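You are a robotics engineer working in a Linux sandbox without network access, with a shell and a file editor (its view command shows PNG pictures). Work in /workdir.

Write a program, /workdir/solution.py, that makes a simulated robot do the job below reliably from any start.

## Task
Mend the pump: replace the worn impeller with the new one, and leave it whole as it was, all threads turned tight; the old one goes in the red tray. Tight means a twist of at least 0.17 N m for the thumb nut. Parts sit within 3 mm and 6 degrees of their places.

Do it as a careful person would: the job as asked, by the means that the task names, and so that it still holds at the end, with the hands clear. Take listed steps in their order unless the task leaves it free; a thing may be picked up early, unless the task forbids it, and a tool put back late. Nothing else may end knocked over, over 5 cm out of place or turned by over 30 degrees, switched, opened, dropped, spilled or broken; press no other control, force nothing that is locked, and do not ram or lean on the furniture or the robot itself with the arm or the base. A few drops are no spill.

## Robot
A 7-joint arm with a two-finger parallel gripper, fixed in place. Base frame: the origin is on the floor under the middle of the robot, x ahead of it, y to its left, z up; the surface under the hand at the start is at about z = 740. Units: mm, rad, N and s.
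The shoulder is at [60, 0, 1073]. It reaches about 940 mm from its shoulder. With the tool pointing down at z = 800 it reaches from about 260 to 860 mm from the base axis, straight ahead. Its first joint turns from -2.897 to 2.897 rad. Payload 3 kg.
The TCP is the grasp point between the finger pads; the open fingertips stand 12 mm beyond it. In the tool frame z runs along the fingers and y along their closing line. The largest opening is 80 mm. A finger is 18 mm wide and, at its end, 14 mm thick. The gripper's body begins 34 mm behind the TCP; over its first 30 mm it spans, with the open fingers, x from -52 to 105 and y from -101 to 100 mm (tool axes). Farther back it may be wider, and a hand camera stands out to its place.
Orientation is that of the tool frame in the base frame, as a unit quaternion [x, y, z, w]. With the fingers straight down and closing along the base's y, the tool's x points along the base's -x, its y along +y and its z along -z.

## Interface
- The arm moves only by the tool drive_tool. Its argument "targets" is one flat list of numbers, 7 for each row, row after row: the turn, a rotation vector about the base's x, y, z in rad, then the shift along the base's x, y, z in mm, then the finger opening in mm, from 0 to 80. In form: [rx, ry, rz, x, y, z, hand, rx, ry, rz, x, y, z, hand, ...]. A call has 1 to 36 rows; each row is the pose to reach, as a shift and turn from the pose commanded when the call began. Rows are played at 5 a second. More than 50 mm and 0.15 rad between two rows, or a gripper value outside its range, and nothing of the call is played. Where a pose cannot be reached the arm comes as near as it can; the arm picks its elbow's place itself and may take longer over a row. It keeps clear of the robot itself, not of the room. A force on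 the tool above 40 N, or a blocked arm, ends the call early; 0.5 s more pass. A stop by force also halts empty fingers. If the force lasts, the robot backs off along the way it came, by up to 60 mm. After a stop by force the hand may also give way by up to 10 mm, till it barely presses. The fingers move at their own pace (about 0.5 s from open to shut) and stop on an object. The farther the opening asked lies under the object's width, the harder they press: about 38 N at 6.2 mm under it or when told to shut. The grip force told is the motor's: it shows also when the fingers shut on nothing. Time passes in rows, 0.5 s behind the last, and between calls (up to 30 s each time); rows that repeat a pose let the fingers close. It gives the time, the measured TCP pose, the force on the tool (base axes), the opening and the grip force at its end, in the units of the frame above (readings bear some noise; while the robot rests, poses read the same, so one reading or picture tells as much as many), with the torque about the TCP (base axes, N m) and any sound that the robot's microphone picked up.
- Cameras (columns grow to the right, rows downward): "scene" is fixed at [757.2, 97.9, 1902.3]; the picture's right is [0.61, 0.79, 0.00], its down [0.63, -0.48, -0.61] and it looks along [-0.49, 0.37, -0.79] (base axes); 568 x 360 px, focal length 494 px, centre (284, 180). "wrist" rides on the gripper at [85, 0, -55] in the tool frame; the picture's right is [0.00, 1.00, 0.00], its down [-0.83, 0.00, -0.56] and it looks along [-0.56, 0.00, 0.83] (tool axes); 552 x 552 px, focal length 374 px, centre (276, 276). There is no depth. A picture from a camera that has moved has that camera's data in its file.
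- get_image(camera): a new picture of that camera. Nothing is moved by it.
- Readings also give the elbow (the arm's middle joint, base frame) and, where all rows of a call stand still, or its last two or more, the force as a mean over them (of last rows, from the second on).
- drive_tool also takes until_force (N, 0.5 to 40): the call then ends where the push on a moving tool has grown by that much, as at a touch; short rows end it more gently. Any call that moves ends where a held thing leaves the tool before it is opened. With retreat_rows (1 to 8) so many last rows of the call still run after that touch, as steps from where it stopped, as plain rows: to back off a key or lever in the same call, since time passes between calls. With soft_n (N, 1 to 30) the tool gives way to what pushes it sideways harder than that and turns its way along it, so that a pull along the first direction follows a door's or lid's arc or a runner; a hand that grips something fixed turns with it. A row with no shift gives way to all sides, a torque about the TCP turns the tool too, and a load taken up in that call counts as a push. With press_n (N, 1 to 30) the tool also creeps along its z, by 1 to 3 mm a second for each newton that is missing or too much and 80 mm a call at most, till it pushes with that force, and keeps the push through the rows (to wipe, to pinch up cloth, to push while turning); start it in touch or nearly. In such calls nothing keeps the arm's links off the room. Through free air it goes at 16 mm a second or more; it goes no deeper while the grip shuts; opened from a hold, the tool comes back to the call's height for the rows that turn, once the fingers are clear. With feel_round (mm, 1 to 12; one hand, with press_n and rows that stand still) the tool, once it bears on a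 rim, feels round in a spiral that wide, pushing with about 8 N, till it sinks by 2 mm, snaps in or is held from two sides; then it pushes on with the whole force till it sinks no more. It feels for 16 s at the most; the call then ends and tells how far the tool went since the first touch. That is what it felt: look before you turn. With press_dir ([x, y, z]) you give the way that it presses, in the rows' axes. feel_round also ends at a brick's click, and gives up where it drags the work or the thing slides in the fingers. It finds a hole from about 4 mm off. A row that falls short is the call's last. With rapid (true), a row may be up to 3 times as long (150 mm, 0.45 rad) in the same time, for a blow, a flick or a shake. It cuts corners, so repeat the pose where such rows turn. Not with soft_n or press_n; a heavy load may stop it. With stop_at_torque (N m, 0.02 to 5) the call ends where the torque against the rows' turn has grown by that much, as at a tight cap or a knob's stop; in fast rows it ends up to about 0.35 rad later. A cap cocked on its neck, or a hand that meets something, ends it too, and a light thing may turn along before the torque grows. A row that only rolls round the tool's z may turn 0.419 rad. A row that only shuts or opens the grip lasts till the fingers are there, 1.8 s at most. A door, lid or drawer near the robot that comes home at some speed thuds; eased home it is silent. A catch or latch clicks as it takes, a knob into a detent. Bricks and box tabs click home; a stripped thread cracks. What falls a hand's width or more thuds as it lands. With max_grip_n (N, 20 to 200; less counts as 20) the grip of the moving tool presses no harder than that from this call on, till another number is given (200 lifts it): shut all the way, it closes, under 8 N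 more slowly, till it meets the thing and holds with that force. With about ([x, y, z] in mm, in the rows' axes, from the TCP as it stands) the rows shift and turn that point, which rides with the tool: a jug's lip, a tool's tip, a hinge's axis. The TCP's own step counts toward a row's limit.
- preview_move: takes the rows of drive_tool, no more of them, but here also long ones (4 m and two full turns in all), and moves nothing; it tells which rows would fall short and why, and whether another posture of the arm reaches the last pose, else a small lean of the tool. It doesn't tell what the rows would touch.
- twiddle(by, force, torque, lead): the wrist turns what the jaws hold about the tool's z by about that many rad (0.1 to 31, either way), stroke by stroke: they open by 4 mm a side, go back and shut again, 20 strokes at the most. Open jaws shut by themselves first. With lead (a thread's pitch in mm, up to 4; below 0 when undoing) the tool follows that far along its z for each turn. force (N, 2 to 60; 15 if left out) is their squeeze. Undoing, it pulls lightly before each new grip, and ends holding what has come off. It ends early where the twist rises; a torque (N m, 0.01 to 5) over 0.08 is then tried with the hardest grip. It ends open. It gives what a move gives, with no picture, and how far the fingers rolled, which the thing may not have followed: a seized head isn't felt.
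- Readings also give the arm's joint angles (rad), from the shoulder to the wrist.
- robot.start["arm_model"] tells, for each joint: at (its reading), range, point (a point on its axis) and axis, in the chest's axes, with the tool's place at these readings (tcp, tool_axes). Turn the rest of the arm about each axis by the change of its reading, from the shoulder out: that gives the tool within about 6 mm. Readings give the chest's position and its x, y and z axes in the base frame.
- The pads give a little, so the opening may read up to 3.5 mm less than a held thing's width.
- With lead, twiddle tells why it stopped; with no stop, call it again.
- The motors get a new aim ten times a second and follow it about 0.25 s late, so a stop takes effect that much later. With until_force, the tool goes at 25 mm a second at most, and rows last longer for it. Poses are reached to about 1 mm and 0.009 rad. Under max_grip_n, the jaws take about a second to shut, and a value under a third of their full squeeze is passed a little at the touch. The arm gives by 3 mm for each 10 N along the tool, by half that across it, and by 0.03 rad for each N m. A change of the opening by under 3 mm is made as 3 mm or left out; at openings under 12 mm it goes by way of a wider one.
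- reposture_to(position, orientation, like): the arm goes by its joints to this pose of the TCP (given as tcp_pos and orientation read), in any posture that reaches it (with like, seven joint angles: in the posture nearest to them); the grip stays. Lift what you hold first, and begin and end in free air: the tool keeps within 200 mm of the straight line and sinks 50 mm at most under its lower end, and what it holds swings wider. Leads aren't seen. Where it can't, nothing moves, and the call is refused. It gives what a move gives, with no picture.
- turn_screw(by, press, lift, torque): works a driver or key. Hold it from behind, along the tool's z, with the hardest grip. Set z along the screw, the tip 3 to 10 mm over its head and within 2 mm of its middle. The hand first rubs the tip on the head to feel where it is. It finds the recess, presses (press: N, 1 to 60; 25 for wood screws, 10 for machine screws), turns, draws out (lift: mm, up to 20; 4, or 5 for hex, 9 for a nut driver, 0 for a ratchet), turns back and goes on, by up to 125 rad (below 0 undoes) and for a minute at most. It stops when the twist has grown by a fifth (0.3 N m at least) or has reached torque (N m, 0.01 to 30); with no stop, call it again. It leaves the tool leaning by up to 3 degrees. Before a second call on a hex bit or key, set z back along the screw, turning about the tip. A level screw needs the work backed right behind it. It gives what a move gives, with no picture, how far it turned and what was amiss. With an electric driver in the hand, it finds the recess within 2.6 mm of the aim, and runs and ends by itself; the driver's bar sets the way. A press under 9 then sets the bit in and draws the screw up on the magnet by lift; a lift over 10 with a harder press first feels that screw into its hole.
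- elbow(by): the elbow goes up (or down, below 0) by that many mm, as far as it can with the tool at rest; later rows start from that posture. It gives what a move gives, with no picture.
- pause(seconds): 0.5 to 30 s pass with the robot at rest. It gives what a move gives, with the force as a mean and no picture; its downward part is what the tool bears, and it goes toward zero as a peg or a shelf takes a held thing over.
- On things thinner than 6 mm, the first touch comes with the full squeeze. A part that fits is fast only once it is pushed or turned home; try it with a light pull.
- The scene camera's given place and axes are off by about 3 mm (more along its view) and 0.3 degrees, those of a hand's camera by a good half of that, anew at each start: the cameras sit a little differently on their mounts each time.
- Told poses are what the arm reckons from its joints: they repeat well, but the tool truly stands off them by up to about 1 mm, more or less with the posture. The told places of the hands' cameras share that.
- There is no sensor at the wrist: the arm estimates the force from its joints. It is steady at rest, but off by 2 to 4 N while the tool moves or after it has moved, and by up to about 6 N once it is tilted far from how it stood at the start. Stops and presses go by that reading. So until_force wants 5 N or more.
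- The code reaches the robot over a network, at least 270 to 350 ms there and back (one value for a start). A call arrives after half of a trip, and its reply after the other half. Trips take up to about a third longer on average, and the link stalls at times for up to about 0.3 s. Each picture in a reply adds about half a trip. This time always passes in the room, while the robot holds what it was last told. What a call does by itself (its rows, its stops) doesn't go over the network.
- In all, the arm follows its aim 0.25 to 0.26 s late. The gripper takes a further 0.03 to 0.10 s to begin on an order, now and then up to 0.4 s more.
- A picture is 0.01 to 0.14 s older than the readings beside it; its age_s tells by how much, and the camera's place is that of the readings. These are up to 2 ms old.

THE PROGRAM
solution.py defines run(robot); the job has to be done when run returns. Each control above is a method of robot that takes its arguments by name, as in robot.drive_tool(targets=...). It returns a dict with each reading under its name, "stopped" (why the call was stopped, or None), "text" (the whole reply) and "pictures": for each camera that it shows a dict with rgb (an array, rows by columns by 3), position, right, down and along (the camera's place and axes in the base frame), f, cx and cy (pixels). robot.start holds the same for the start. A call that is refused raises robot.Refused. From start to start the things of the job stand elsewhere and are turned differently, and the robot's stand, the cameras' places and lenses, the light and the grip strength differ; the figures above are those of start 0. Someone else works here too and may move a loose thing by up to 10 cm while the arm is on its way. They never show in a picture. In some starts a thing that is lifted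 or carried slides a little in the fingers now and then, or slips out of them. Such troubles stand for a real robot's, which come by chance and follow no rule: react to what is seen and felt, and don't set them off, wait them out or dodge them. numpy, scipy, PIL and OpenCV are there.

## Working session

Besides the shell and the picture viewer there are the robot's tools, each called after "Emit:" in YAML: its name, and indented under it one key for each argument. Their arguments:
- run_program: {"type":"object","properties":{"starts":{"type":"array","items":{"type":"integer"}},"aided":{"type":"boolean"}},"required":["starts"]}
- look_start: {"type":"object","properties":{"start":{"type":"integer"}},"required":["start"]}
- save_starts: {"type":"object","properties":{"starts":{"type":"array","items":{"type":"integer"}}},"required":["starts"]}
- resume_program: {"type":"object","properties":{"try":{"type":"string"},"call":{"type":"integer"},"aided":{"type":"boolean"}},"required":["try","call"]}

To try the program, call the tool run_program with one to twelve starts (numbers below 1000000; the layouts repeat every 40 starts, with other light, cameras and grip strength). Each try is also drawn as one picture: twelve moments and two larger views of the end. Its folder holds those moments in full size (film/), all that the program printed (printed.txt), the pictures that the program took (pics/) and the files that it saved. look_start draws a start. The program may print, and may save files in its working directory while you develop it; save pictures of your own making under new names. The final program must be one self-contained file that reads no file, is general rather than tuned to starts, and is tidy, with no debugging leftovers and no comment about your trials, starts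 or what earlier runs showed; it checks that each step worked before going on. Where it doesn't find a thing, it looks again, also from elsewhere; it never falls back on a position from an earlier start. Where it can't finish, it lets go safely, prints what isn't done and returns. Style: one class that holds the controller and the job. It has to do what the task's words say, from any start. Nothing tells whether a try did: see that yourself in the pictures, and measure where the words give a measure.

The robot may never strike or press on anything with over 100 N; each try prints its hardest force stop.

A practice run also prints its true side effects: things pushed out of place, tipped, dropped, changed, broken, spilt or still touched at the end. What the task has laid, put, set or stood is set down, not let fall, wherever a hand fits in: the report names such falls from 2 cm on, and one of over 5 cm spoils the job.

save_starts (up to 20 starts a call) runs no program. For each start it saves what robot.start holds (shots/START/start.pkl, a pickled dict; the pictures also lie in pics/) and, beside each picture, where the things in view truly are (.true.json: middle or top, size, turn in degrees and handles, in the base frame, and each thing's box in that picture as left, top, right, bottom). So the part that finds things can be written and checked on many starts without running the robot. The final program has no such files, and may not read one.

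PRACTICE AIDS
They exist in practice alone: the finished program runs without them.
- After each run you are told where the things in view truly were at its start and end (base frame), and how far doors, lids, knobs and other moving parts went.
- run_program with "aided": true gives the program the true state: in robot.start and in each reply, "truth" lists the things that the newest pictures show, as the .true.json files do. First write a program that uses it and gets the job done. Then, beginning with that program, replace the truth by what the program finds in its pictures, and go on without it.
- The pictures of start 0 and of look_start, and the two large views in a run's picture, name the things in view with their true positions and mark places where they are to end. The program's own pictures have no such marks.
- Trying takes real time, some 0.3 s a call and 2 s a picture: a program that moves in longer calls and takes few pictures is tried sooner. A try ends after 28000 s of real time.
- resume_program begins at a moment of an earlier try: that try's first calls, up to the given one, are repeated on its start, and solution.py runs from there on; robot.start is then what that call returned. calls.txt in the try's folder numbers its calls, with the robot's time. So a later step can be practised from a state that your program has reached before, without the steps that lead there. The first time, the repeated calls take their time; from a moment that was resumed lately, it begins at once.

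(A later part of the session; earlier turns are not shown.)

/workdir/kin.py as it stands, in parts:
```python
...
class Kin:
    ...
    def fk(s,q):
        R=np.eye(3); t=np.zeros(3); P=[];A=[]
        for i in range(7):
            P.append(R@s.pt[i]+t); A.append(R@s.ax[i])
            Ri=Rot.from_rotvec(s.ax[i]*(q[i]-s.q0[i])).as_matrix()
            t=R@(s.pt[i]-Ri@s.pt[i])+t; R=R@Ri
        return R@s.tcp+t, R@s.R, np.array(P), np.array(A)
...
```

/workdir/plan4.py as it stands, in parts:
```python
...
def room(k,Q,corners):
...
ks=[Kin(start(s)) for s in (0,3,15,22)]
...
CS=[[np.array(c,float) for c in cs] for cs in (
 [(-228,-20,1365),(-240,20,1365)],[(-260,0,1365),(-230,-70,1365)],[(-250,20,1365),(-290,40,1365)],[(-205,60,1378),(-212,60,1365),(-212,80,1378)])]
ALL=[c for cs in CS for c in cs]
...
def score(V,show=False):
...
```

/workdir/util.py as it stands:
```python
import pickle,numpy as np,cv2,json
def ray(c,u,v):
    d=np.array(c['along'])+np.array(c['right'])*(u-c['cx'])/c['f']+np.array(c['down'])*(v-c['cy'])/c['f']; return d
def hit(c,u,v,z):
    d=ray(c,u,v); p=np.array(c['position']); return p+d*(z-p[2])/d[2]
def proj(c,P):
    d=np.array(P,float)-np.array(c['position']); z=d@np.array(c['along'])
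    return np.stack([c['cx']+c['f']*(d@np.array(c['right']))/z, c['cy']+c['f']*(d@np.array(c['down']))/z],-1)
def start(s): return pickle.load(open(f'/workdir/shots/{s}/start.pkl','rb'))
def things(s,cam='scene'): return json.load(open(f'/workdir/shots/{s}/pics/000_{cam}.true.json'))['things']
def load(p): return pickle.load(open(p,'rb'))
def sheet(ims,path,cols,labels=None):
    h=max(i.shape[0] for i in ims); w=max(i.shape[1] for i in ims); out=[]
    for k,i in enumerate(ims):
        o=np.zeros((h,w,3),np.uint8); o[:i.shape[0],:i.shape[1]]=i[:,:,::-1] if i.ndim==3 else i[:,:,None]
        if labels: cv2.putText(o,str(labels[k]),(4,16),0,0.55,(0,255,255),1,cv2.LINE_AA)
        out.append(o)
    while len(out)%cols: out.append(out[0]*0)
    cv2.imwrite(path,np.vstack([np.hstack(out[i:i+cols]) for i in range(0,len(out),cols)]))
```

```bash
cd /workdir; cat > plan5.py <<'EOF'
from plan4 import *
from scipy.optimize import minimize
k=ks[3]
def init(i,rng):
    if i%3==0: V=[[0.7,-0.95,1.15,2.55,0.8,1.3,1.4],[0.8,-1.15,1.5,2.3,0.8,1.3,1.4],[1.7,-1.4,1.2,2.6,0.7,1.8,1.3],[2.2,-1.4,0.32,2.7,0.1,2.0,0.7],[1.9,-1.25,0.04,2.67,0,1.9,0.5]]
    elif i%3==1: V=[[0.9,-0.75,1.15,2.65,0.7,1.1,1.5],[1.2,-0.85,1.4,2.55,0.6,1.2,1.5],[2.1,-1.0,1.1,2.7,0.5,1.6,1.3],[2.2,-1.4,0.32,2.7,0.1,2.0,0.7],[1.9,-1.25,0.04,2.67,0,1.9,0.5]]
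    else: V=[[0.6,-1.0,1.2,2.5,1.0,1.4,1.3],[0.9,-1.3,1.5,2.5,0.9,1.4,1.4],[1.9,-1.5,1.1,2.7,0.5,1.8,1.3],[2.2,-1.4,0.32,2.7,0.1,2.0,0.7],[1.9,-1.25,0.04,2.67,0,1.9,0.5]]
    return np.array(V)+rng.normal(size=(5,7))*0.04
rng=np.random.default_rng(int(sys.argv[1]))
lo=np.tile(k.lim[:,0]+.2,5); hi=np.tile(k.lim[:,1]-.2,5)
for i in range(6):
    r=minimize(lambda x:-score(x.reshape(5,7)),np.clip(init(i,rng).ravel(),lo,hi),bounds=list(zip(lo,hi)),method='L-BFGS-B',options=dict(maxfun=5000,eps=1e-4))
    V=r.x.reshape(5,7); print(i,-r.fun,np.round(V,2).tolist()); score(V,True); sys.stdout.flush()
EOF
(OMP_NUM_THREADS=1 timeout 560 python plan5.py 0 > tmp/p0.txt &  OMP_NUM_THREADS=1 timeout 560 python plan5.py 1 > tmp/p1.txt; wait); grep -h '^[0-9] ' tmp/p0.txt tmp/p1.txt
```

```text
0 8.189431226772394 [[2.14, 0.43, 2.01, 2.84, 0.86, 1.15, 1.38], [2.05, -0.79, 1.56, 2.09, 0.81, 1.75, 1.26], [2.08, -1.27, 1.15, 2.84, 0.68, 1.36, 1.01], [2.35, -1.53, 0.19, 2.82, 0.27, 1.77, 0.46], [1.94, -1.3, -0.1, 2.71, -0.26, 1.93, 0.23]]
1 7.126619879539847 [[1.96, 0.32, 1.8, 2.75, 0.88, 1.25, 1.5], [2.22, -0.94, 1.35, 2.06, 0.42, 1.56, 1.43], [2.18, -1.04, 1.1, 2.83, 0.41, 1.4, 1.23], [2.38, -1.53, 0.25, 2.78, 0.14, 1.86, 0.64], [1.92, -1.29, -0.06, 2.72, -0.19, 1.94, 0.33]]
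2 5.49595132663483 [[1.92, 0.29, 1.73, 2.72, 0.9, 1.17, 1.49], [1.59, -1.2, 1.55, 2.27, 0.88, 1.49, 1.37], [1.93, -1.37, 1.25, 2.76, 0.58, 1.57, 1.14], [2.31, -1.51, 0.39, 2.79, 0.12, 1.8, 0.59], [1.89, -1.34, 0.01, 2.72, -0.12, 1.97, 0.46]]
3 7.770814319882236 [[2.09, 0.37, 1.94, 2.81, 1.05, 1.09, 1.28], [2.07, -0.65, 1.38, 2.25, 0.91, 1.56, 1.27], [2.03, -1.04, 1.26, 2.84, 0.81, 1.34, 1.03], [2.49, -1.53, 0.22, 2.84, 0.42, 1.76, 0.43], [1.94, -1.28, -0.22, 2.68, -0.25, 1.88, 0.2]]
4 7.470939395322932 [[1.96, 0.32, 1.81, 2.75, 0.91, 1.19, 1.46], [2.07, -0.64, 1.33, 2.31, 0.71, 1.52, 1.36], [2.14, -0.91, 1.11, 2.84, 0.43, 1.4, 1.1], [2.45, -1.48, 0.29, 2.75, 0.04, 1.92, 0.58], [1.84, -1.31, -0.14, 2.7, -0.24, 1.96, 0.36]]
5 5.862718570268056 [[1.94, 0.3, 1.73, 2.72, 0.9, 0.94, 1.41], [1.58, -1.42, 1.18, 2.29, 0.8, 1.43, 1.34], [2.02, -1.5, 1.06, 2.83, 0.63, 1.48, 1.1], [2.22, -1.53, 0.17, 2.77, 0.01, 1.87, 0.57], [1.85, -1.31, -0.0, 2.72, -0.12, 1.94, 0.49]]
0 6.176503047872805 [[1.95, 0.3, 1.75, 2.73, 0.84, 1.16, 1.56], [2.02, -1.34, 1.29, 2.12, 0.73, 1.49, 1.37], [1.96, -1.33, 1.29, 2.8, 0.67, 1.5, 1.13], [2.26, -1.53, 0.32, 2.8, 0.11, 1.77, 0.6], [1.81, -1.35, -0.21, 2.67, -0.15, 1.96, 0.45]]
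1 7.655604722691148 [[2.03, 0.36, 1.89, 2.78, 0.81, 1.12, 1.35], [2.21, -0.67, 1.48, 2.22, 0.56, 1.48, 1.31], [2.33, -1.13, 1.06, 2.84, 0.34, 1.44, 1.07], [2.36, -1.53, 0.11, 2.79, 0.07, 1.85, 0.62], [1.92, -1.27, -0.08, 2.7, -0.25, 1.9, 0.36]]
2 5.483585193165011 [[1.89, 0.25, 1.71, 2.71, 0.86, 1.16, 1.41], [1.35, -1.16, 1.44, 2.31, 1.0, 1.4, 1.42], [1.97, -1.38, 1.18, 2.81, 0.64, 1.47, 1.19], [2.28, -1.53, 0.25, 2.77, 0.01, 1.89, 0.6], [1.85, -1.3, -0.02, 2.71, -0.15, 1.97, 0.49]]
3 6.498988355480785 [[2.02, 0.36, 1.9, 2.79, 0.51, 0.05, 1.53], [2.01, -0.44, 1.65, 2.52, 1.15, 0.5, 1.59], [2.01, -1.17, 1.32, 2.8, 0.59, 1.42, 0.94], [2.26, -1.53, 0.3, 2.77, 0.16, 1.91, 0.45], [1.77, -1.22, 0.02, 2.7, -0.27, 1.96, 0.42]]
4 7.052146297694819 [[2.12, 0.41, 1.97, 2.81, 0.8, 1.22, 1.59], [2.24, -0.82, 1.81, 2.02, 0.47, 1.24, 1.46], [2.15, -1.0, 1.13, 2.8, 0.42, 1.51, 1.19], [2.32, -1.5, 0.35, 2.76, 0.03, 1.89, 0.59], [1.86, -1.27, -0.0, 2.71, -0.15, 1.97, 0.43]]
5 6.803127906297144 [[1.96, 0.32, 1.76, 2.74, 0.88, 1.03, 1.38], [1.74, -1.13, 1.25, 2.29, 0.79, 1.52, 1.27], [2.03, -1.32, 1.13, 2.84, 0.66, 1.34, 0.97], [2.38, -1.52, 0.23, 2.81, 0.26, 1.84, 0.51], [1.93, -1.28, -0.06, 2.71, -0.21, 1.92, 0.31]]
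```

```bash
cd /workdir; sed -n 2,16p tmp/p0.txt; python - <<'EOF'
from plan4 import *
k=ks[3]; V=np.array([[2.14, 0.43, 2.01, 2.84, 0.86, 1.15, 1.38], [2.05, -0.79, 1.56, 2.09, 0.81, 1.75, 1.26], [2.08, -1.27, 1.15, 2.84, 0.68, 1.36, 1.01], [2.35, -1.53, 0.19, 2.82, 0.27, 1.77, 0.46], [1.94, -1.3, -0.1, 2.71, -0.26, 1.93, 0.23]])
qs=[k.q0]+list(V)+[goal]
for a,b in zip(qs,qs[1:]):
    for t in (0,.25,.5,.75):
        q=a+(b-a)*t; p,R,P,A=k.fk(q); print(np.round(q,2),'tcp',np.round(p),'elbow',np.round(P[3]),'wrist',np.round(P[4]),'z',np.round(R[:,2],2))
EOF
```

```text
0 8.189431226772394 [[2.14, 0.43, 2.01, 2.84, 0.86, 1.15, 1.38], [2.05, -0.79, 1.56, 2.09, 0.81, 1.75, 1.26], [2.08, -1.27, 1.15, 2.84, 0.68, 1.36, 1.01], [2.35, -1.53, 0.19, 2.82, 0.27, 1.77, 0.46], [1.94, -1.3, -0.1, 2.71, -0.26, 1.93, 0.23]]
[[ 12.  21.  21.  29.  50.  78. 100. 111.  94.  77.  61.  48.  37.]
 [ 22.  26.  27.  22.  22.  20.  22.  29.  40.  51.  55.  58.  58.]]
[[ 15.  21.  30.  47.  71.  97. 116. 114.  97.  79.  63.  49.  37.]
 [ 21.  29.  24.  23.  31.  34.  33.  35.  41.  51.  60.  66.  69.]]
[[  4.  17.   9.  10.  27.  59.  94. 118.  99.  81.  64.  49.  37.]
 [ 45.  46.  41.  33.  35.  40.  50.  61.  74.  83.  85.  84.  83.]]
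[[  7.  16.  12.  18.  40.  74. 104. 113.  96.  79.  63.  48.  37.]
 [ -2.   2.   3.  10.  19.  27.  37.  49.  60.  65.  65.  63.  49.]]
[ 37.  60.  61.  69.  69.  71.  73.  78.  86.  96. 108. 121. 109.] [0 1 2 5 5 5 5 5 5 5 5 1 1] [  74. -316.  964.]
[109. 114. 117. 117. 115. 115. 116. 119. 119. 103.  88.  74.  62.] [1 1 3 5 5 5 5 5 4 4 4 4 4] [-253. -321.  992.]
[62. 58. 55. 54. 53. 44. 38. 36. 41. 48. 53. 48. 45.] [4 4 4 4 4 1 1 1 1 1 4 4 4] [-208.   49.  986.]
[45. 45. 45. 46. 48. 46. 44. 47. 53. 58. 60. 63. 65.] [4 4 4 4 4 0 0 0 0 4 4 4 4] [ -90.   43. 1150.]
[65. 67. 56. 50. 48. 53. 64. 63. 66. 76. 89. 77. 71.] [4 2 2 2 2 2 2 2 2 2 2 2 2] [  80.  142. 1160.]
1 7.126619879539847 [[1.96, 0.32, 1.8, 2.75, 0.88, 1.25, 1.5], [2.22, -0.94, 1.35, 2.06, 0.42, 1.56, 1.43], [2.18, -1.04, 1.1, 2.83, 0.41, 1.4, 1.23], [2.38, -1.53, 0.25, 2.78, 0.14, 1.86, 0.64], [1.92, -1.29, -0.06, 2.72, -0.19, 1.94, 0.33]]
[ 0.87 -0.39 -0.29]
[ 0.93 -0.71  1.06  2.38  0.65  1.24  1.62] tcp [-175.  371. 1067.] elbow [-103.  -98. 1339.] wrist [-170.  284. 1274.] z [-0. -0. -1.]
[ 1.23 -0.43  1.3   2.5   0.7   1.21  1.56] tcp [-286.  182.  945.] elbow [ -51.  -77. 1370.] wrist [-261.  187. 1169.] z [ 0.07 -0.37 -0.93]
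[ 1.53 -0.14  1.53  2.61  0.75  1.19  1.5 ] tcp [-273.  -61.  892.] elbow [ -24.  -38. 1386.] wrist [-287.   21. 1101.] z [ 0.35 -0.57 -0.74]
[1.84 0.14 1.77 2.73 0.81 1.17 1.44] tcp [-131. -252.  906.] elbow [ -26.    7. 1388.] wrist [-219. -141. 1080.] z [ 0.7  -0.48 -0.52]
[2.14 0.43 2.01 2.84 0.86 1.15 1.38] tcp [  74. -315.  964.] elbow [ -57.   44. 1375.] wrist [ -87. -233. 1098.] z [ 0.93 -0.16 -0.33]
[2.12 0.12 1.9  2.65 0.85 1.3  1.35] tcp [ -21. -329.  939.] elbow [ -14.  -29. 1390.] wrist [-157. -255. 1102.] z [ 0.87 -0.18 -0.46]
[ 2.09 -0.18  1.78  2.46  0.84  1.45  1.32] tcp [-116. -327.  935.] elbow [  27. -104. 1381.] wrist [-221. -270. 1125.] z [ 0.77 -0.16 -0.61]
[ 2.07 -0.49  1.67  2.28  0.82  1.6   1.29] tcp [-198. -319.  955.] elbow [  63. -175. 1349.] wrist [-266. -291. 1167.] z [ 0.65 -0.07 -0.76]
[ 2.05 -0.79  1.56  2.09  0.81  1.75  1.26] tcp [-255. -319.  992.] elbow [  90. -237. 1296.] wrist [-282. -332. 1215.] z [ 0.5   0.09 -0.86]
[ 2.06 -0.91  1.46  2.28  0.78  1.65  1.2 ] tcp [-273. -221.  970.] elbow [ 102. -254. 1274.] wrist [-282. -263. 1191.] z [ 0.43  0.14 -0.89]
[ 2.06 -1.03  1.36  2.46  0.75  1.56  1.14] tcp [-270. -122.  966.] elbow [ 113. -269. 1251.] wrist [-265. -193. 1179.] z [ 0.36  0.19 -0.91]
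[ 2.07 -1.15  1.25  2.65  0.71  1.46  1.07] tcp [-248.  -30.  974.] elbow [ 125. -281. 1226.] wrist [-233. -128. 1175.] z [ 0.29  0.25 -0.92]
[ 2.08 -1.27  1.15  2.84  0.68  1.36  1.01] tcp [-207.   50.  984.] elbow [ 137. -291. 1199.] wrist [-188.  -71. 1173.] z [ 0.23  0.31 -0.92]
[ 2.15 -1.34  0.91  2.84  0.58  1.46  0.87] tcp [-193.   46. 1040.] elbow [ 167. -283. 1196.] wrist [-158.  -65. 1233.] z [ 0.15  0.26 -0.95]
[ 2.22 -1.4   0.67  2.83  0.48  1.56  0.74] tcp [-167.   43. 1089.] elbow [ 200. -271. 1191.] wrist [-115.  -55. 1284.] z [ 0.07  0.19 -0.98]
[ 2.28 -1.46  0.43  2.82  0.37  1.67  0.6 ] tcp [-131.   42. 1126.] elbow [ 234. -254. 1181.] wrist [ -61.  -38. 1324.] z [-0.02  0.1  -0.99]
[ 2.35 -1.53  0.19  2.82  0.27  1.77  0.46] tcp [ -89.   43. 1150.] elbow [ 269. -233. 1167.] wrist [  -1.  -13. 1349.] z [-0.1  -0.   -0.99]
[ 2.25 -1.47  0.12  2.79  0.14  1.81  0.4 ] tcp [ -57.   79. 1153.] elbow [ 245. -245. 1186.] wrist [   5.   14. 1359.] z [-0.02 -0.   -1.  ]
[ 2.14 -1.42  0.04  2.76  0.01  1.85  0.34] tcp [ -17.  109. 1156.] elbow [ 220. -253. 1204.] wrist [  18.   41. 1368.] z [ 0.07 -0.03 -1.  ]
[ 2.04 -1.36 -0.03  2.74 -0.13  1.89  0.29] tcp [  29.  131. 1159.] elbow [ 195. -258. 1221.] wrist [  36.   66. 1374.] z [ 0.14 -0.07 -0.99]
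[ 1.94 -1.3  -0.1   2.71 -0.26  1.93  0.23] tcp [  80.  143. 1161.] elbow [ 170. -260. 1237.] wrist [  60.   89. 1378.] z [ 0.21 -0.14 -0.97]
[ 1.78 -1.   -0.08  2.57 -0.2   1.72  0.17] tcp [  71.  225. 1179.] elbow [ 112. -215. 1314.] wrist [  53.  165. 1395.] z [ 0.15 -0.13 -0.98]
[ 1.62 -0.7  -0.05  2.43 -0.13  1.5   0.12] tcp [  86.  321. 1173.] elbow [  71. -139. 1369.] wrist [  67.  254. 1387.] z [ 0.1  -0.1  -0.99]
[ 1.46 -0.39 -0.02  2.29 -0.06  1.29  0.06] tcp [ 129.  418. 1141.] elbow [  57.  -45. 1397.] wrist [ 109.  342. 1351.] z [ 0.05 -0.06 -1.  ]
```

```bash
cd /workdir; cat > plan6.py <<'EOF'
from plan4 import *
from scipy.optimize import minimize
k=ks[3]
T=np.linspace(0,1,17)[:,None]
def seg(k,a,b,cs): return room(k,a+(b-a)*T,cs)
def score(V,show=False):
    v=[]
    for k,cs in zip(ks,CS):
        c,p=seg(k,k.q0,V[0],cs)
        d=np.abs(V[0]-k.q0)[:5].max()*T
        v.append((c-np.minimum(c[0],25)[None]*np.exp(-d/0.15)+25*np.exp(-d/0.15))[1:].ravel())
        if show: print(np.round(c[:,:2].T))
    qs=list(V)+[goal]; pen=0
    for a,b in zip(qs,qs[1:]):
        c,p=seg(ks[0],a,b,ALL); v.append(c.ravel()); pen+=max(0,min(p[0,2],p[-1,2])-p[:,2].min()-30)+max(0,np.linalg.norm(p-(p[0]+(p[-1]-p[0])*T),axis=1).max()-150)
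        if show: print(np.round(c.min(1)),c.argmin(1),np.round(p[0]))
    v=np.concatenate(v)
    return -4*np.log(np.exp(-v/4).sum())-0.6*np.linalg.norm(np.diff(np.array([ks[0].q0]+qs),axis=0),axis=1).sum()-pen-10*max(0,np.abs(V[0]-ks[0].q0).max()-0.6)
def init(i,rng):
    V=[[1.3,-0.35,1.35,2.5,0.7,1.2,1.55],[1.6,-0.1,1.5,2.6,0.75,1.2,1.5],[2.08,-1.1,1.15,2.8,0.68,1.36,1.01],[2.35,-1.53,0.19,2.82,0.27,1.77,0.46],[1.94,-1.3,-0.1,2.71,-0.26,1.93,0.23]]
    if i%2: V[0]=[0.8,-0.9,1.2,2.6,0.8,1.3,1.4]; V[1]=[1.2,-0.9,1.5,2.5,0.7,1.3,1.4]
    return np.array(V)+rng.normal(size=(5,7))*0.04
if __name__=='__main__':
  rng=np.random.default_rng(int(sys.argv[1]))
  lo=np.tile(k.lim[:,0]+.2,5); hi=np.tile(k.lim[:,1]-.2,5)
  for i in range(4):
    r=minimize(lambda x:-score(x.reshape(5,7)),np.clip(init(i,rng).ravel(),lo,hi),bounds=list(zip(lo,hi)),method='L-BFGS-B',options=dict(maxfun=6000,eps=1e-4))
    V=r.x.reshape(5,7); print(i,-r.fun,np.round(V,2).tolist()); score(V,True); sys.stdout.flush()
EOF
(OMP_NUM_THREADS=1 timeout 560 python plan6.py 0 > tmp/p0.txt &  OMP_NUM_THREADS=1 timeout 560 python plan6.py 1 > tmp/p1.txt; wait); grep -h '^[0-9] ' tmp/p0.txt tmp/p1.txt; sed -n 2,30p tmp/p0.txt
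```

```text
0 -1.2838721205705648 [[1.55, -0.09, 1.56, 2.63, 0.92, 1.34, 1.47], [1.67, -0.34, 1.36, 2.65, 0.81, 1.32, 1.44], [2.04, -0.96, 0.98, 2.83, 0.6, 1.47, 0.99], [2.21, -1.46, 0.32, 2.78, 0.2, 1.89, 0.45], [2.0, -1.3, 0.0, 2.71, -0.04, 1.87, 0.21]]
1 -1.4323100256459167 [[1.49, -0.15, 1.56, 2.61, 0.84, 1.13, 1.56], [1.79, -0.89, 1.32, 2.59, 0.66, 1.26, 1.34], [2.03, -1.18, 1.05, 2.79, 0.58, 1.43, 1.07], [2.23, -1.47, 0.28, 2.81, 0.2, 1.87, 0.45], [2.01, -1.28, -0.0, 2.69, -0.02, 1.86, 0.21]]
2 -1.2614498516702373 [[1.55, -0.1, 1.56, 2.63, 0.88, 1.3, 1.46], [1.75, -0.34, 1.46, 2.59, 0.83, 1.3, 1.4], [2.03, -0.94, 1.02, 2.79, 0.6, 1.49, 0.99], [2.2, -1.45, 0.3, 2.79, 0.2, 1.86, 0.46], [1.99, -1.31, 0.01, 2.72, -0.05, 1.84, 0.24]]
3 -1.9694337164612703 [[1.52, -0.12, 1.56, 2.62, 0.84, 1.24, 1.41], [1.31, -0.99, 1.5, 2.51, 0.74, 1.36, 1.46], [2.13, -1.08, 1.2, 2.79, 0.62, 1.37, 0.98], [2.32, -1.43, 0.16, 2.78, 0.23, 1.89, 0.44], [2.0, -1.35, -0.09, 2.74, -0.25, 1.94, 0.24]]
0 -1.2811267427830288 [[1.54, -0.1, 1.56, 2.63, 0.89, 1.29, 1.49], [1.58, -0.21, 1.34, 2.67, 0.8, 1.35, 1.41], [2.04, -0.91, 1.0, 2.82, 0.59, 1.5, 0.99], [2.21, -1.41, 0.35, 2.77, 0.16, 1.93, 0.47], [1.96, -1.26, -0.01, 2.69, -0.05, 1.87, 0.26]]
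1 -1.6793155934594277 [[1.47, -0.17, 1.56, 2.61, 0.87, 0.79, 1.59], [1.68, -0.96, 1.44, 2.55, 0.79, 1.07, 1.41], [2.06, -1.11, 1.08, 2.83, 0.63, 1.41, 0.98], [2.28, -1.47, 0.2, 2.82, 0.22, 1.8, 0.43], [1.93, -1.27, -0.07, 2.69, -0.13, 1.82, 0.24]]
2 -1.3183632430268881 [[1.54, -0.1, 1.56, 2.62, 0.86, 1.29, 1.46], [1.59, -0.22, 1.29, 2.65, 0.78, 1.3, 1.41], [2.05, -0.95, 1.0, 2.83, 0.6, 1.46, 1.02], [2.21, -1.46, 0.26, 2.78, 0.15, 1.89, 0.47], [1.97, -1.27, 0.0, 2.68, -0.07, 1.85, 0.27]]
3 -13.886980709593601 [[0.95, -0.89, 1.02, 2.63, 0.62, 1.29, 1.52], [0.42, -1.53, 1.61, 2.32, 0.83, 1.25, 1.37], [2.03, -1.13, 1.05, 2.58, 0.67, 1.53, 0.95], [2.15, -1.37, 0.29, 2.84, 0.17, 1.89, 0.44], [1.96, -1.23, 0.0, 2.67, -0.07, 1.81, 0.24]]
0 -1.2838721205705648 [[1.55, -0.09, 1.56, 2.63, 0.92, 1.34, 1.47], [1.67, -0.34, 1.36, 2.65, 0.81, 1.32, 1.44], [2.04, -0.96, 0.98, 2.83, 0.6, 1.47, 0.99], [2.21, -1.46, 0.32, 2.78, 0.2, 1.89, 0.45], [2.0, -1.3, 0.0, 2.71, -0.04, 1.87, 0.21]]
[[ 12.  17.  19.  19.  21.  20.  20.  22.  26.  32.  40.  50.  61.  74.  84.  93. 101.]
 [ 22.  24.  25.  27.  28.  29.  29.  29.  29.  27.  26.  25.  24.  24.  25.  26.  29.]]
[[ 15.  17.  19.  21.  23.  25.  28.  32.  37.  44.  51.  60.  70.  81.  88.  95. 101.]
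 [ 21.  24.  27.  30.  34.  34.  33.  33.  34.  35.  38.  41.  46.  46.  46.  46.  46.]]
[[  4.   9.  13.  18.  14.  11.   9.  10.  13.  19.  27.  39.  52.  67.  83.  92. 101.]
 [ 45.  46.  46.  46.  45.  45.  41.  39.  37.  37.  38.  41.  42.  44.  47.  50.  54.]]
[[  7.  11.  13.  16.  14.  12.  11.  13.  18.  25.  34.  45.  58.  72.  85.  93. 101.]
 [ -2.  -1.   1.   2.   3.   4.   6.   8.  11.  14.  17.  20.  23.  26.  30.  33.  37.]]
[29. 29. 29. 30. 30. 31. 32. 33. 34. 36. 36. 36. 36. 36. 37. 38. 39.] [1 1 1 1 1 1 1 1 1 1 5 5 5 5 5 5 5] [-258. -117.  913.]
[39. 40. 41. 43. 46. 50. 54. 59. 64. 69. 71. 68. 65. 61. 57. 53. 49.] [5 5 5 5 5 5 5 5 5 5 0 0 0 4 4 4 4] [-251.  -39.  899.]
[49. 48. 46. 44. 41. 39. 37. 35. 34. 33. 34. 30. 31. 35. 41. 39. 38.] [4 4 4 0 0 0 0 0 0 0 1 1 1 1 4 4 4] [-175.   39.  967.]
[38. 39. 40. 42. 44. 45. 46. 44. 41. 39. 38. 37. 37. 38. 39. 42. 45.] [4 4 4 4 4 4 0 0 0 0 0 0 0 0 0 0 0] [ -68.   52. 1138.]
[45. 36. 33. 37. 33. 30. 36. 42. 50. 50. 53. 57. 67. 82. 83. 75. 71.] [0 0 0 0 0 0 0 2 2 2 2 2 2 2 2 2 2] [   9.  132. 1161.]
1 -1.4323100256459167 [[1.49, -0.15, 1.56, 2.61, 0.84, 1.13, 1.56], [1.79, -0.89, 1.32, 2.59, 0.66, 1.26, 1.34], [2.03, -1.18, 1.05, 2.79, 0.58, 1.43, 1.07], [2.23, -1.47, 0.28, 2.81, 0.2, 1.87, 0.45], [2.01, -1.28, -0.0, 2.69, -0.02, 1.86, 0.21]]
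[[ 12.  17.  19.  20.  21.  20.  20.  22.  25.  30.  37.  45.  55.  67.  80.  92. 100.]
 [ 22.  23.  24.  25.  26.  27.  27.  27.  27.  25.  23.  22.  22.  22.  23.  24.  27.]]
[[ 15.  17.  19.  21.  23.  25.  27.  31.  35.  41.  47.  55.  64.  74.  84.  94. 100.]
 [ 21.  23.  26.  29.  31.  34.  34.  34.  35.  37.  39.  43.  44.  44.  43.  43.  43.]]
[[  4.   9.  13.  18.  14.  11.  10.  10.  12.  17.  24.  34.  46.  60.  75.  90. 100.]
 [ 45.  45.  45.  45.  44.  43.  42.  39.  38.  38.  39.  39.  41.  42.  45.  48.  52.]]
[[  7.  11.  13.  16.  15.  13.  12.  13.  16.  22.  30.  40.  52.  64.  78.  92. 100.]
 [ -2.  -1.   0.   2.   3.   4.   5.   7.  11.  13.  16.  18.  21.  25.  28.  32.  36.]]
[ 27.  27.  29.  29.  31.  33.  36.  40.  45.  51.  57.  64.  72.  80.  89.  99. 109.] [1 1 5 5 5 5 5 5 5 5 5 5 5 5 5 5 5] [-292.  -55.  890.]
[109. 112. 116. 114. 109. 104. 100.  96.  92.  88.  84.  80.  77.  74.  71.  68.  63.] [5 5 5 0 0 0 0 0 0 0 0 0 0 0 0 4 4] [-290.   35.  953.]
[63. 60. 57. 54. 50. 47. 45. 40. 34. 30. 29. 30. 35. 41. 37. 33. 31.] [4 4 4 0 0 0 0 1 1 1 1 1 1 4 4 4 4] [-202.   56. 1004.]
[31. 33. 35. 38. 40. 43. 46. 43. 40. 37. 36. 35. 34. 35. 36. 38. 41.] [4 4 4 4 4 4 4 0 0 0 0 0 0 0 0 0 0] [ -66.   55. 1130.]
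[41. 32. 29. 34. 33. 30. 34. 38. 47. 48. 51. 56. 66. 82. 83. 75. 71.] [0 0 0 2 2 0 2 2 2 2 2 2 2 2 2 2 2] [   3.  134. 1168.]
2 -1.2614498516702373 [[1.55, -0.1, 1.56, 2.63, 0.88, 1.3, 1.46], [1.75, -0.34, 1.46, 2.59, 0.83, 1.3, 1.4], [2.03, -0.94, 1.02, 2.79, 0.6, 1.49, 0.99], [2.2, -1.45, 0.3, 2.79, 0.2, 1.86, 0.46], [1.99, -1.31, 0.01, 2.72, -0.05, 1.84, 0.24]]
```

```bash
cd /workdir; python - <<'EOF'
from plan6 import *
V=np.array([[1.52,-0.12,1.56,2.62,0.86,1.25,1.5],[2.04,-1.0,1.05,2.8,0.6,1.45,1.0],[2.21,-1.46,0.3,2.79,0.2,1.88,0.45],[2.0,-1.3,0,2.71,-0.04,1.87,0.21]])
print(score(V,True))
s=open('e4.py').read().split('\n'); s[0]='VIA='+str(V.tolist()+[[1.3,-0.09,0,2.15,0,1.08,0]]); open('e4.py','w').write('\n'.join(s))
EOF
cat lib.py kin.py e4.py > solution.py
```

```text
[ 0.87 -0.39 -0.29]
[[ 12.  17.  19.  20.  21.  20.  20.  22.  26.  31.  39.  48.  59.  71.  84.  93. 101.]
 [ 22.  23.  25.  26.  27.  28.  28.  28.  28.  26.  24.  23.  23.  23.  24.  25.  28.]]
[[ 15.  17.  19.  21.  23.  25.  28.  32.  37.  43.  50.  58.  67.  78.  88.  95. 101.]
 [ 21.  24.  27.  30.  32.  34.  33.  34.  34.  36.  39.  42.  46.  45.  44.  44.  44.]]
[[  4.   9.  13.  18.  14.  11.   9.  10.  12.  18.  26.  37.  49.  64.  79.  92. 101.]
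 [ 45.  46.  46.  45.  45.  44.  41.  39.  38.  38.  39.  40.  41.  43.  46.  49.  53.]]
[[  7.  11.  13.  16.  15.  12.  12.  13.  17.  24.  32.  43.  55.  68.  83.  93. 101.]
 [ -2.  -1.   1.   2.   3.   4.   5.   8.  11.  14.  16.  19.  22.  25.  29.  33.  37.]]
[28. 31. 28. 26. 26. 27. 30. 35. 41. 48. 56. 65. 75. 72. 68. 63. 59.] [1 1 5 5 5 5 5 5 5 5 5 5 5 4 4 4 4] [-270.  -88.  900.]
[59. 56. 54. 52. 50. 47. 44. 42. 40. 37. 30. 28. 29. 35. 41. 38. 36.] [4 4 4 4 0 0 0 0 0 1 1 1 1 1 4 4 4] [-190.   36.  970.]
[36. 38. 39. 41. 43. 45. 47. 43. 41. 39. 37. 37. 37. 38. 40. 43. 46.] [4 4 4 4 4 4 0 0 0 0 0 0 0 0 0 0 0] [ -67.   54. 1136.]
[46. 37. 34. 38. 35. 31. 37. 41. 49. 50. 53. 57. 67. 82. 83. 75. 71.] [0 0 0 0 0 0 0 2 2 2 2 2 2 2 2 2 2] [   9.  133. 1163.]
-1.3042751443498786
```

Emit:
run_program:
  starts: [0,3,15,22,62]
  aided: true

```text
start 0: the program ran to its end; ended at 12 s after 6 calls; force stops 0; side effects: none; picture: runs/015_start0/film.png
truly, at the start (base frame, mm): pump motor middle [71.0, 683.0, 806.0], turned 26.0 degrees; pump seal middle [71.0, 683.0, 808.0], turned 26.0 degrees; new impeller middle [268.0, 648.0, 761.0], turned -20.0 degrees; pump housing middle [76.0, 672.0, 839.0], turned 26.0 degrees; thumb nut middle [28.0, 662.0, 856.0], turned 26.0 degrees; thumb nut middle [114.0, 704.0, 856.0], turned 26.0 degrees; red tray top [431.0, 646.0, 753.0], turned -90.0 degrees
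truly, at the end (base frame, mm): pump motor middle [71.0, 683.0, 806.0], turned 26.0 degrees; pump seal middle [71.0, 683.0, 808.0], turned 26.0 degrees; new impeller middle [268.0, 648.0, 761.0], turned -20.0 degrees; pump housing middle [76.0, 672.0, 839.0], turned 26.0 degrees; thumb nut middle [28.0, 662.0, 856.0], turned 26.0 degrees; thumb nut middle [114.0, 704.0, 856.0], turned 26.0 degrees; red tray top [431.0, 646.0, 753.0], turned -90.0 degrees; drain pump board middle [162.0, 708.0, 744.0], turned 0.0 degrees
start 0.0 [-186.3, 365.9, 1118.6] [ 1.007 -0.689  0.958  2.29   0.565  1.337  1.689] 12 [-85.0, -103.0, 1347.0] None []
[-108.987    2.53 ]
want [ 1.52 -0.12  1.56  2.62  0.86  1.25  1.5 ] [-270.207  -87.798  899.694]
got 1.8 [-270.2, -88.4, 900.0] [ 1.543 -0.113  1.539  2.621  0.855  1.246  1.503] 100 [-23.1, -31.2, 1387.3] None []
want [ 2.04 -1.    1.05  2.8   0.6   1.45  1.  ] [-189.697   35.971  969.938]
got 4.2 [-189.8, 35.8, 970.2] [ 2.046 -0.995  1.045  2.801  0.595  1.447  1.005] 77 [106.8, -247.9, 1279.9] None []
want [ 2.21 -1.46  0.3   2.79  0.2   1.88  0.45] [ -67.065   53.591 1136.357]
got 6.4 [-66.6, 53.6, 1136.0] [ 2.166 -1.477  0.316  2.789  0.216  1.89   0.412] 70 [211.1, -269.0, 1181.0] None []
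want [ 2.   -1.3   0.    2.71 -0.04  1.87  0.21] [   9.213  132.756 1163.081]
got 7.9 [9.0, 133.2, 1163.5] [ 1.986 -1.297  0.007  2.709 -0.035  1.871  0.195] 49 [173.0, -258.1, 1237.9] None []
want [ 1.3  -0.09  0.    2.15  0.    1.08  0.  ] [ 199.188  500.789 1080.753]
got 10.9 [199.4, 501.3, 1080.5] [ 1.29  -0.087  0.009  2.145  0.     1.084 -0.005] 126 [73.9, 53.1, 1395.1] None []
want [ 1.555 -0.088  0.     2.149 -0.001  1.08   0.001] [  68.374  519.933 1080.   ]
got 12.3 [67.6, 519.4, 1079.6] [ 1.478 -0.089  0.077  2.15   0.005  1.08   0.   ] 117 [59.0, 53.9, 1395.1] None []

start 3: the program ran to its end; ended at 13 s after 6 calls; force stops 0; side effects: none; picture: runs/015_start3/film.png
truly, at the start (base frame, mm): pump motor middle [39.0, 791.0, 806.0], turned 13.0 degrees; new impeller middle [34.0, 660.0, 761.0], turned 123.0 degrees; pump housing middle [42.0, 779.0, 839.0], turned 13.0 degrees; thumb nut middle [-7.0, 781.0, 856.0], turned 13.0 degrees; thumb nut middle [86.0, 801.0, 856.0], turned 13.0 degrees; red tray top [325.0, 724.0, 753.0], turned -91.0 degrees
truly, at the end (base frame, mm): pump motor middle [39.0, 791.0, 806.0], turned 13.0 degrees; pump seal middle [39.0, 791.0, 808.0], turned 13.0 degrees; new impeller middle [34.0, 660.0, 761.0], turned 123.0 degrees; pump housing middle [42.0, 779.0, 839.0], turned 13.0 degrees; thumb nut middle [-7.0, 781.0, 856.0], turned 13.0 degrees; thumb nut middle [86.0, 801.0, 856.0], turned 13.0 degrees; red tray top [325.0, 724.0, 753.0], turned -91.0 degrees; drain pump board middle [56.0, 787.0, 744.0], turned -1.0 degrees
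start 0.0 [-234.5, 336.4, 1110.7] [ 1.077 -0.707  1.009  2.283  0.597  1.333  1.796] 15 [-83.0, -118.0, 1342.0] None []
[-89.86  -31.088]
want [ 1.52 -0.12  1.56  2.62  0.86  1.25  1.5 ] [-270.491  -87.78   899.67 ]
got 1.9 [-270.2, -87.8, 899.1] [ 1.527 -0.113  1.553  2.621  0.853  1.243  1.504] 100 [-23.9, -30.9, 1387.0] None []
want [ 2.04 -1.    1.05  2.8   0.6   1.45  1.  ] [-189.947   36.007  969.894]
got 4.3 [-190.0, 35.9, 970.0] [ 2.046 -0.993  1.045  2.8    0.595  1.445  1.007] 77 [106.9, -248.1, 1279.9] None []
want [ 2.21 -1.46  0.3   2.79  0.2   1.88  0.45] [ -67.316   53.637 1136.306]
got 6.6 [-66.5, 53.7, 1136.3] [ 2.166 -1.477  0.316  2.789  0.216  1.89   0.412] 70 [211.1, -269.0, 1181.0] None []
want [ 2.   -1.3   0.    2.71 -0.04  1.87  0.21] [   8.985  132.801 1163.011]
got 8.3 [9.3, 132.9, 1163.4] [ 1.988 -1.3    0.005  2.709 -0.035  1.871  0.197] 49 [173.9, -257.9, 1236.8] None []
want [ 1.3  -0.09  0.    2.15  0.    1.08  0.  ] [ 199.035  500.788 1080.717]
got 11.2 [199.2, 500.8, 1080.8] [ 1.264 -0.089  0.035  2.149  0.007  1.08  -0.005] 125 [74.0, 52.0, 1395.0] None []
want [ 1.597 -0.088  0.     2.149  0.     1.08  -0.001] [  46.2    519.817 1080.   ]
got 12.9 [46.0, 519.5, 1079.7] [ 1.566 -0.091  0.03   2.154  0.003  1.077  0.   ] 118 [58.1, 53.9, 1394.9] None []

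start 15: the program ran to its end; ended at 14 s after 6 calls; force stops 0; side effects: none; picture: runs/015_start15/film.png
truly, at the start (base frame, mm): pump motor middle [98.0, 793.0, 806.0], turned 3.0 degrees; new impeller middle [379.0, 676.0, 761.0], turned -162.0 degrees; pump housing middle [99.0, 781.0, 839.0], turned 3.0 degrees; thumb nut middle [50.0, 790.0, 856.0], turned 3.0 degrees; thumb nut middle [146.0, 796.0, 856.0], turned 3.0 degrees; red tray top [188.0, 605.0, 753.0], turned 37.0 degrees
truly, at the end (base frame, mm): pump motor middle [98.0, 793.0, 806.0], turned 3.0 degrees; pump seal middle [98.0, 793.0, 808.0], turned 3.0 degrees; new impeller middle [379.0, 676.0, 761.0], turned -162.0 degrees; pump housing middle [99.0, 781.0, 839.0], turned 3.0 degrees; thumb nut middle [50.0, 790.0, 856.0], turned 3.0 degrees; thumb nut middle [146.0, 796.0, 856.0], turned 3.0 degrees; red tray top [188.0, 605.0, 753.0], turned 37.0 degrees; tray middle [188.0, 605.0, 760.0], turned 127.0 degrees; drain pump board middle [195.0, 745.0, 744.0], turned -3.0 degrees
start 0.0 [-139.8, 362.9, 1128.0] [ 0.97  -0.773  0.88   2.34   0.583  1.393  1.566] 5 [-96.0, -115.1, 1336.1] None []
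[-105.496   25.125]
want [ 1.52 -0.12  1.56  2.62  0.86  1.25  1.5 ] [-270.151  -87.647  899.544]
got 2.0 [-270.3, -88.0, 899.2] [ 1.532 -0.11   1.55   2.621  0.852  1.239  1.508] 99 [-24.0, -30.0, 1387.1] None []
want [ 2.04 -1.    1.05  2.8   0.6   1.45  1.  ] [-189.673   36.11   969.796]
got 4.4 [-189.4, 36.1, 969.6] [ 2.046 -0.991  1.045  2.801  0.593  1.445  1.009] 77 [107.0, -247.8, 1281.0] None []
want [ 2.21 -1.46  0.3   2.79  0.2   1.88  0.45] [ -67.112   53.673 1136.186]
got 6.7 [-66.9, 53.9, 1135.9] [ 2.267 -1.447  0.276  2.794  0.176  1.869  0.506] 70 [238.0, -247.0, 1191.1] None []
want [ 2.   -1.3   0.    2.71 -0.04  1.87  0.21] [   9.14   132.817 1162.921]
got 8.2 [8.7, 133.1, 1162.6] [ 1.937 -1.302  0.03   2.71  -0.017  1.866  0.161] 49 [159.0, -265.0, 1237.0] None []
want [ 1.3  -0.09  0.    2.15  0.    1.08  0.  ] [ 199.115  500.855 1080.639]
got 11.2 [199.3, 500.9, 1080.3] [ 1.293 -0.091  0.005  2.152  0.002  1.077 -0.002] 126 [74.0, 52.0, 1395.0] None []
want [ 1.523 -0.088  0.     2.149 -0.     1.08   0.   ] [  84.889  519.404 1080.   ]
got 13.4 [86.0, 519.3, 1080.4] [ 1.381 -0.091  0.138  2.152  0.016  1.077 -0.01 ] 116 [59.1, 54.0, 1394.9] None []

start 22: the program ran to its end; ended at 13 s after 6 calls; force stops 0; side effects: none; picture: runs/015_start22/film.png
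truly, at the start (base frame, mm): pump motor middle [162.0, 694.0, 806.0], turned 27.0 degrees; pump seal middle [162.0, 694.0, 808.0], turned 27.0 degrees; new impeller middle [330.0, 705.0, 761.0], turned 109.0 degrees; pump housing middle [167.0, 683.0, 839.0], turned 27.0 degrees; thumb nut middle [119.0, 672.0, 856.0], turned 27.0 degrees; thumb nut middle [205.0, 716.0, 856.0], turned 27.0 degrees; red tray top [461.0, 748.0, 753.0], turned -87.0 degrees
truly, at the end (base frame, mm): pump motor middle [162.0, 694.0, 806.0], turned 27.0 degrees; pump seal middle [162.0, 694.0, 808.0], turned 27.0 degrees; new impeller middle [330.0, 705.0, 761.0], turned 109.0 degrees; pump housing middle [167.0, 683.0, 839.0], turned 27.0 degrees; thumb nut middle [119.0, 672.0, 856.0], turned 27.0 degrees; thumb nut middle [205.0, 716.0, 856.0], turned 27.0 degrees; red tray top [461.0, 748.0, 753.0], turned -87.0 degrees; drain pump board middle [189.0, 796.0, 744.0], turned 3.0 degrees
start 0.0 [-174.7, 371.2, 1066.8] [ 0.93  -0.71   1.059  2.384  0.649  1.236  1.618] 6 [-102.9, -98.1, 1338.8] None []
[-113.928   -0.08 ]
want [ 1.52 -0.12  1.56  2.62  0.86  1.25  1.5 ] [-270.21   -87.574  899.719]
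got 2.3 [-270.5, -87.5, 900.1] [ 1.553 -0.108  1.525  2.623  0.855  1.239  1.506] 98 [-23.0, -29.0, 1388.1] None []
want [ 2.04 -1.    1.05  2.8   0.6   1.45  1.  ] [-189.677   36.174  969.914]
got 4.8 [-189.7, 35.9, 969.8] [ 2.04  -1.     1.051  2.8    0.6    1.452  1.004] 77 [106.0, -250.0, 1277.8] None []
want [ 2.21 -1.46  0.3   2.79  0.2   1.88  0.45] [ -67.108   53.802 1136.285]
got 7.1 [-66.6, 53.9, 1135.9] [ 2.258 -1.447  0.278  2.793  0.18   1.871  0.494] 69 [235.9, -249.1, 1191.0] None []
want [ 2.   -1.3   0.    2.71 -0.04  1.87  0.21] [   9.153  132.955 1162.997]
got 8.7 [9.6, 133.3, 1162.8] [ 1.937 -1.297  0.026  2.709 -0.017  1.871  0.159] 49 [159.0, -264.1, 1238.1] None []
want [ 1.3  -0.09  0.    2.15  0.    1.08  0.  ] [ 199.141  500.925 1080.701]
got 11.7 [199.5, 500.7, 1080.6] [ 1.293 -0.087  0.003  2.147  0.003  1.086 -0.003] 126 [75.1, 53.0, 1394.9] None []
want [ 1.425 -0.089  0.     2.15   0.     1.079 -0.001] [ 135.614  514.473 1080.   ]
got 13.0 [135.1, 514.5, 1080.6] [ 1.344 -0.089  0.079  2.147  0.01   1.084 -0.007] 120 [65.8, 54.1, 1394.9] None []

start 62: the program ran to its end; ended at 3 s after 1 calls; force stops 0; side effects: none; picture: runs/015_start62/film.png
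truly, at the start (base frame, mm): pump motor middle [162.0, 694.0, 806.0], turned 27.0 degrees; pump seal middle [162.0, 694.0, 808.0], turned 27.0 degrees; new impeller middle [330.0, 705.0, 761.0], turned 109.0 degrees; pump housing middle [167.0, 683.0, 839.0], turned 27.0 degrees; thumb nut middle [119.0, 672.0, 856.0], turned 27.0 degrees; thumb nut middle [205.0, 716.0, 856.0], turned 27.0 degrees; red tray top [462.0, 748.0, 753.0], turned -87.0 degrees
truly, at the end (base frame, mm): pump motor middle [162.0, 694.0, 806.0], turned 27.0 degrees; pump seal middle [162.0, 694.0, 808.0], turned 27.0 degrees; new impeller middle [330.0, 705.0, 761.0], turned 109.0 degrees; pump housing middle [167.0, 683.0, 839.0], turned 27.0 degrees; thumb nut middle [119.0, 672.0, 856.0], turned 27.0 degrees; thumb nut middle [205.0, 716.0, 856.0], turned 27.0 degrees; red tray top [462.0, 748.0, 753.0], turned -87.0 degrees; drain pump board middle [189.0, 796.0, 744.0], turned 3.0 degrees
start 0.0 [45.5, 465.2, 1096.7] [ 1.042 -0.309  0.518  2.293  0.169  1.126  1.466] 81 [11.0, -2.9, 1395.9] None []
[-227.261  178.723]
want [ 1.425 -0.088  0.     2.148  0.001  1.082 -0.001] [ 135.614  514.473 1080.   ]
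got 2.9 [135.4, 514.1, 1080.0] [ 1.351 -0.091  0.073  2.152  0.005  1.077 -0.005] 120 [66.0, 53.9, 1395.0] None []
```

Emit:
save_starts:
  starts: [40,43,55,80,83,95,102,120,123,135,142,160,163,175,182,41,44,50,60,63]

```text
shots/40: start.pkl, pics/000_scene.true.json, pics/000_wrist.true.json
shots/43: start.pkl, pics/000_scene.true.json, pics/000_wrist.true.json
shots/55: start.pkl, pics/000_scene.true.json, pics/000_wrist.true.json
shots/80: start.pkl, pics/000_scene.true.json, pics/000_wrist.true.json
shots/83: start.pkl, pics/000_scene.true.json, pics/000_wrist.true.json
shots/95: start.pkl, pics/000_scene.true.json, pics/000_wrist.true.json
shots/102: start.pkl, pics/000_scene.true.json, pics/000_wrist.true.json
shots/120: start.pkl, pics/000_scene.true.json, pics/000_wrist.true.json
shots/123: start.pkl, pics/000_scene.true.json, pics/000_wrist.true.json
shots/135: start.pkl, pics/000_scene.true.json, pics/000_wrist.true.json
shots/142: start.pkl, pics/000_scene.true.json, pics/000_wrist.true.json
shots/160: start.pkl, pics/000_scene.true.json, pics/000_wrist.true.json
shots/163: start.pkl, pics/000_scene.true.json, pics/000_wrist.true.json
shots/175: start.pkl, pics/000_scene.true.json, pics/000_wrist.true.json
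shots/182: start.pkl, pics/000_scene.true.json, pics/000_wrist.true.json
shots/41: start.pkl, pics/000_scene.true.json, pics/000_wrist.true.json
shots/44: start.pkl, pics/000_scene.true.json, pics/000_wrist.true.json
shots/50: start.pkl, pics/000_scene.true.json, pics/000_wrist.true.json
shots/60: start.pkl, pics/000_scene.true.json, pics/000_wrist.true.json
shots/63: start.pkl, pics/000_scene.true.json, pics/000_wrist.true.json
```

Emit:
save_starts:
  starts: [64,72,79,57,56,74,48,81,84,90,100,103,104,112,119,97,96,114,88,62]

```text
shots/64: start.pkl, pics/000_scene.true.json, pics/000_wrist.true.json
shots/72: start.pkl, pics/000_scene.true.json, pics/000_wrist.true.json
shots/79: start.pkl, pics/000_scene.true.json, pics/000_wrist.true.json
shots/57: start.pkl, pics/000_scene.true.json, pics/000_wrist.true.json
shots/56: start.pkl, pics/000_scene.true.json, pics/000_wrist.true.json
shots/74: start.pkl, pics/000_scene.true.json, pics/000_wrist.true.json
shots/48: start.pkl, pics/000_scene.true.json, pics/000_wrist.true.json
shots/81: start.pkl, pics/000_scene.true.json, pics/000_wrist.true.json
shots/84: start.pkl, pics/000_scene.true.json, pics/000_wrist.true.json
shots/90: start.pkl, pics/000_scene.true.json, pics/000_wrist.true.json
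shots/100: start.pkl, pics/000_scene.true.json, pics/000_wrist.true.json
shots/103: start.pkl, pics/000_scene.true.json, pics/000_wrist.true.json
shots/104: start.pkl, pics/000_scene.true.json, pics/000_wrist.true.json
shots/112: start.pkl, pics/000_scene.true.json, pics/000_wrist.true.json
shots/119: start.pkl, pics/000_scene.true.json, pics/000_wrist.true.json
shots/97: start.pkl, pics/000_scene.true.json, pics/000_wrist.true.json
shots/96: start.pkl, pics/000_scene.true.json, pics/000_wrist.true.json
shots/114: start.pkl, pics/000_scene.true.json, pics/000_wrist.true.json
shots/88: start.pkl, pics/000_scene.true.json, pics/000_wrist.true.json
shots/62: start.pkl, pics/000_scene.true.json, pics/000_wrist.true.json
```

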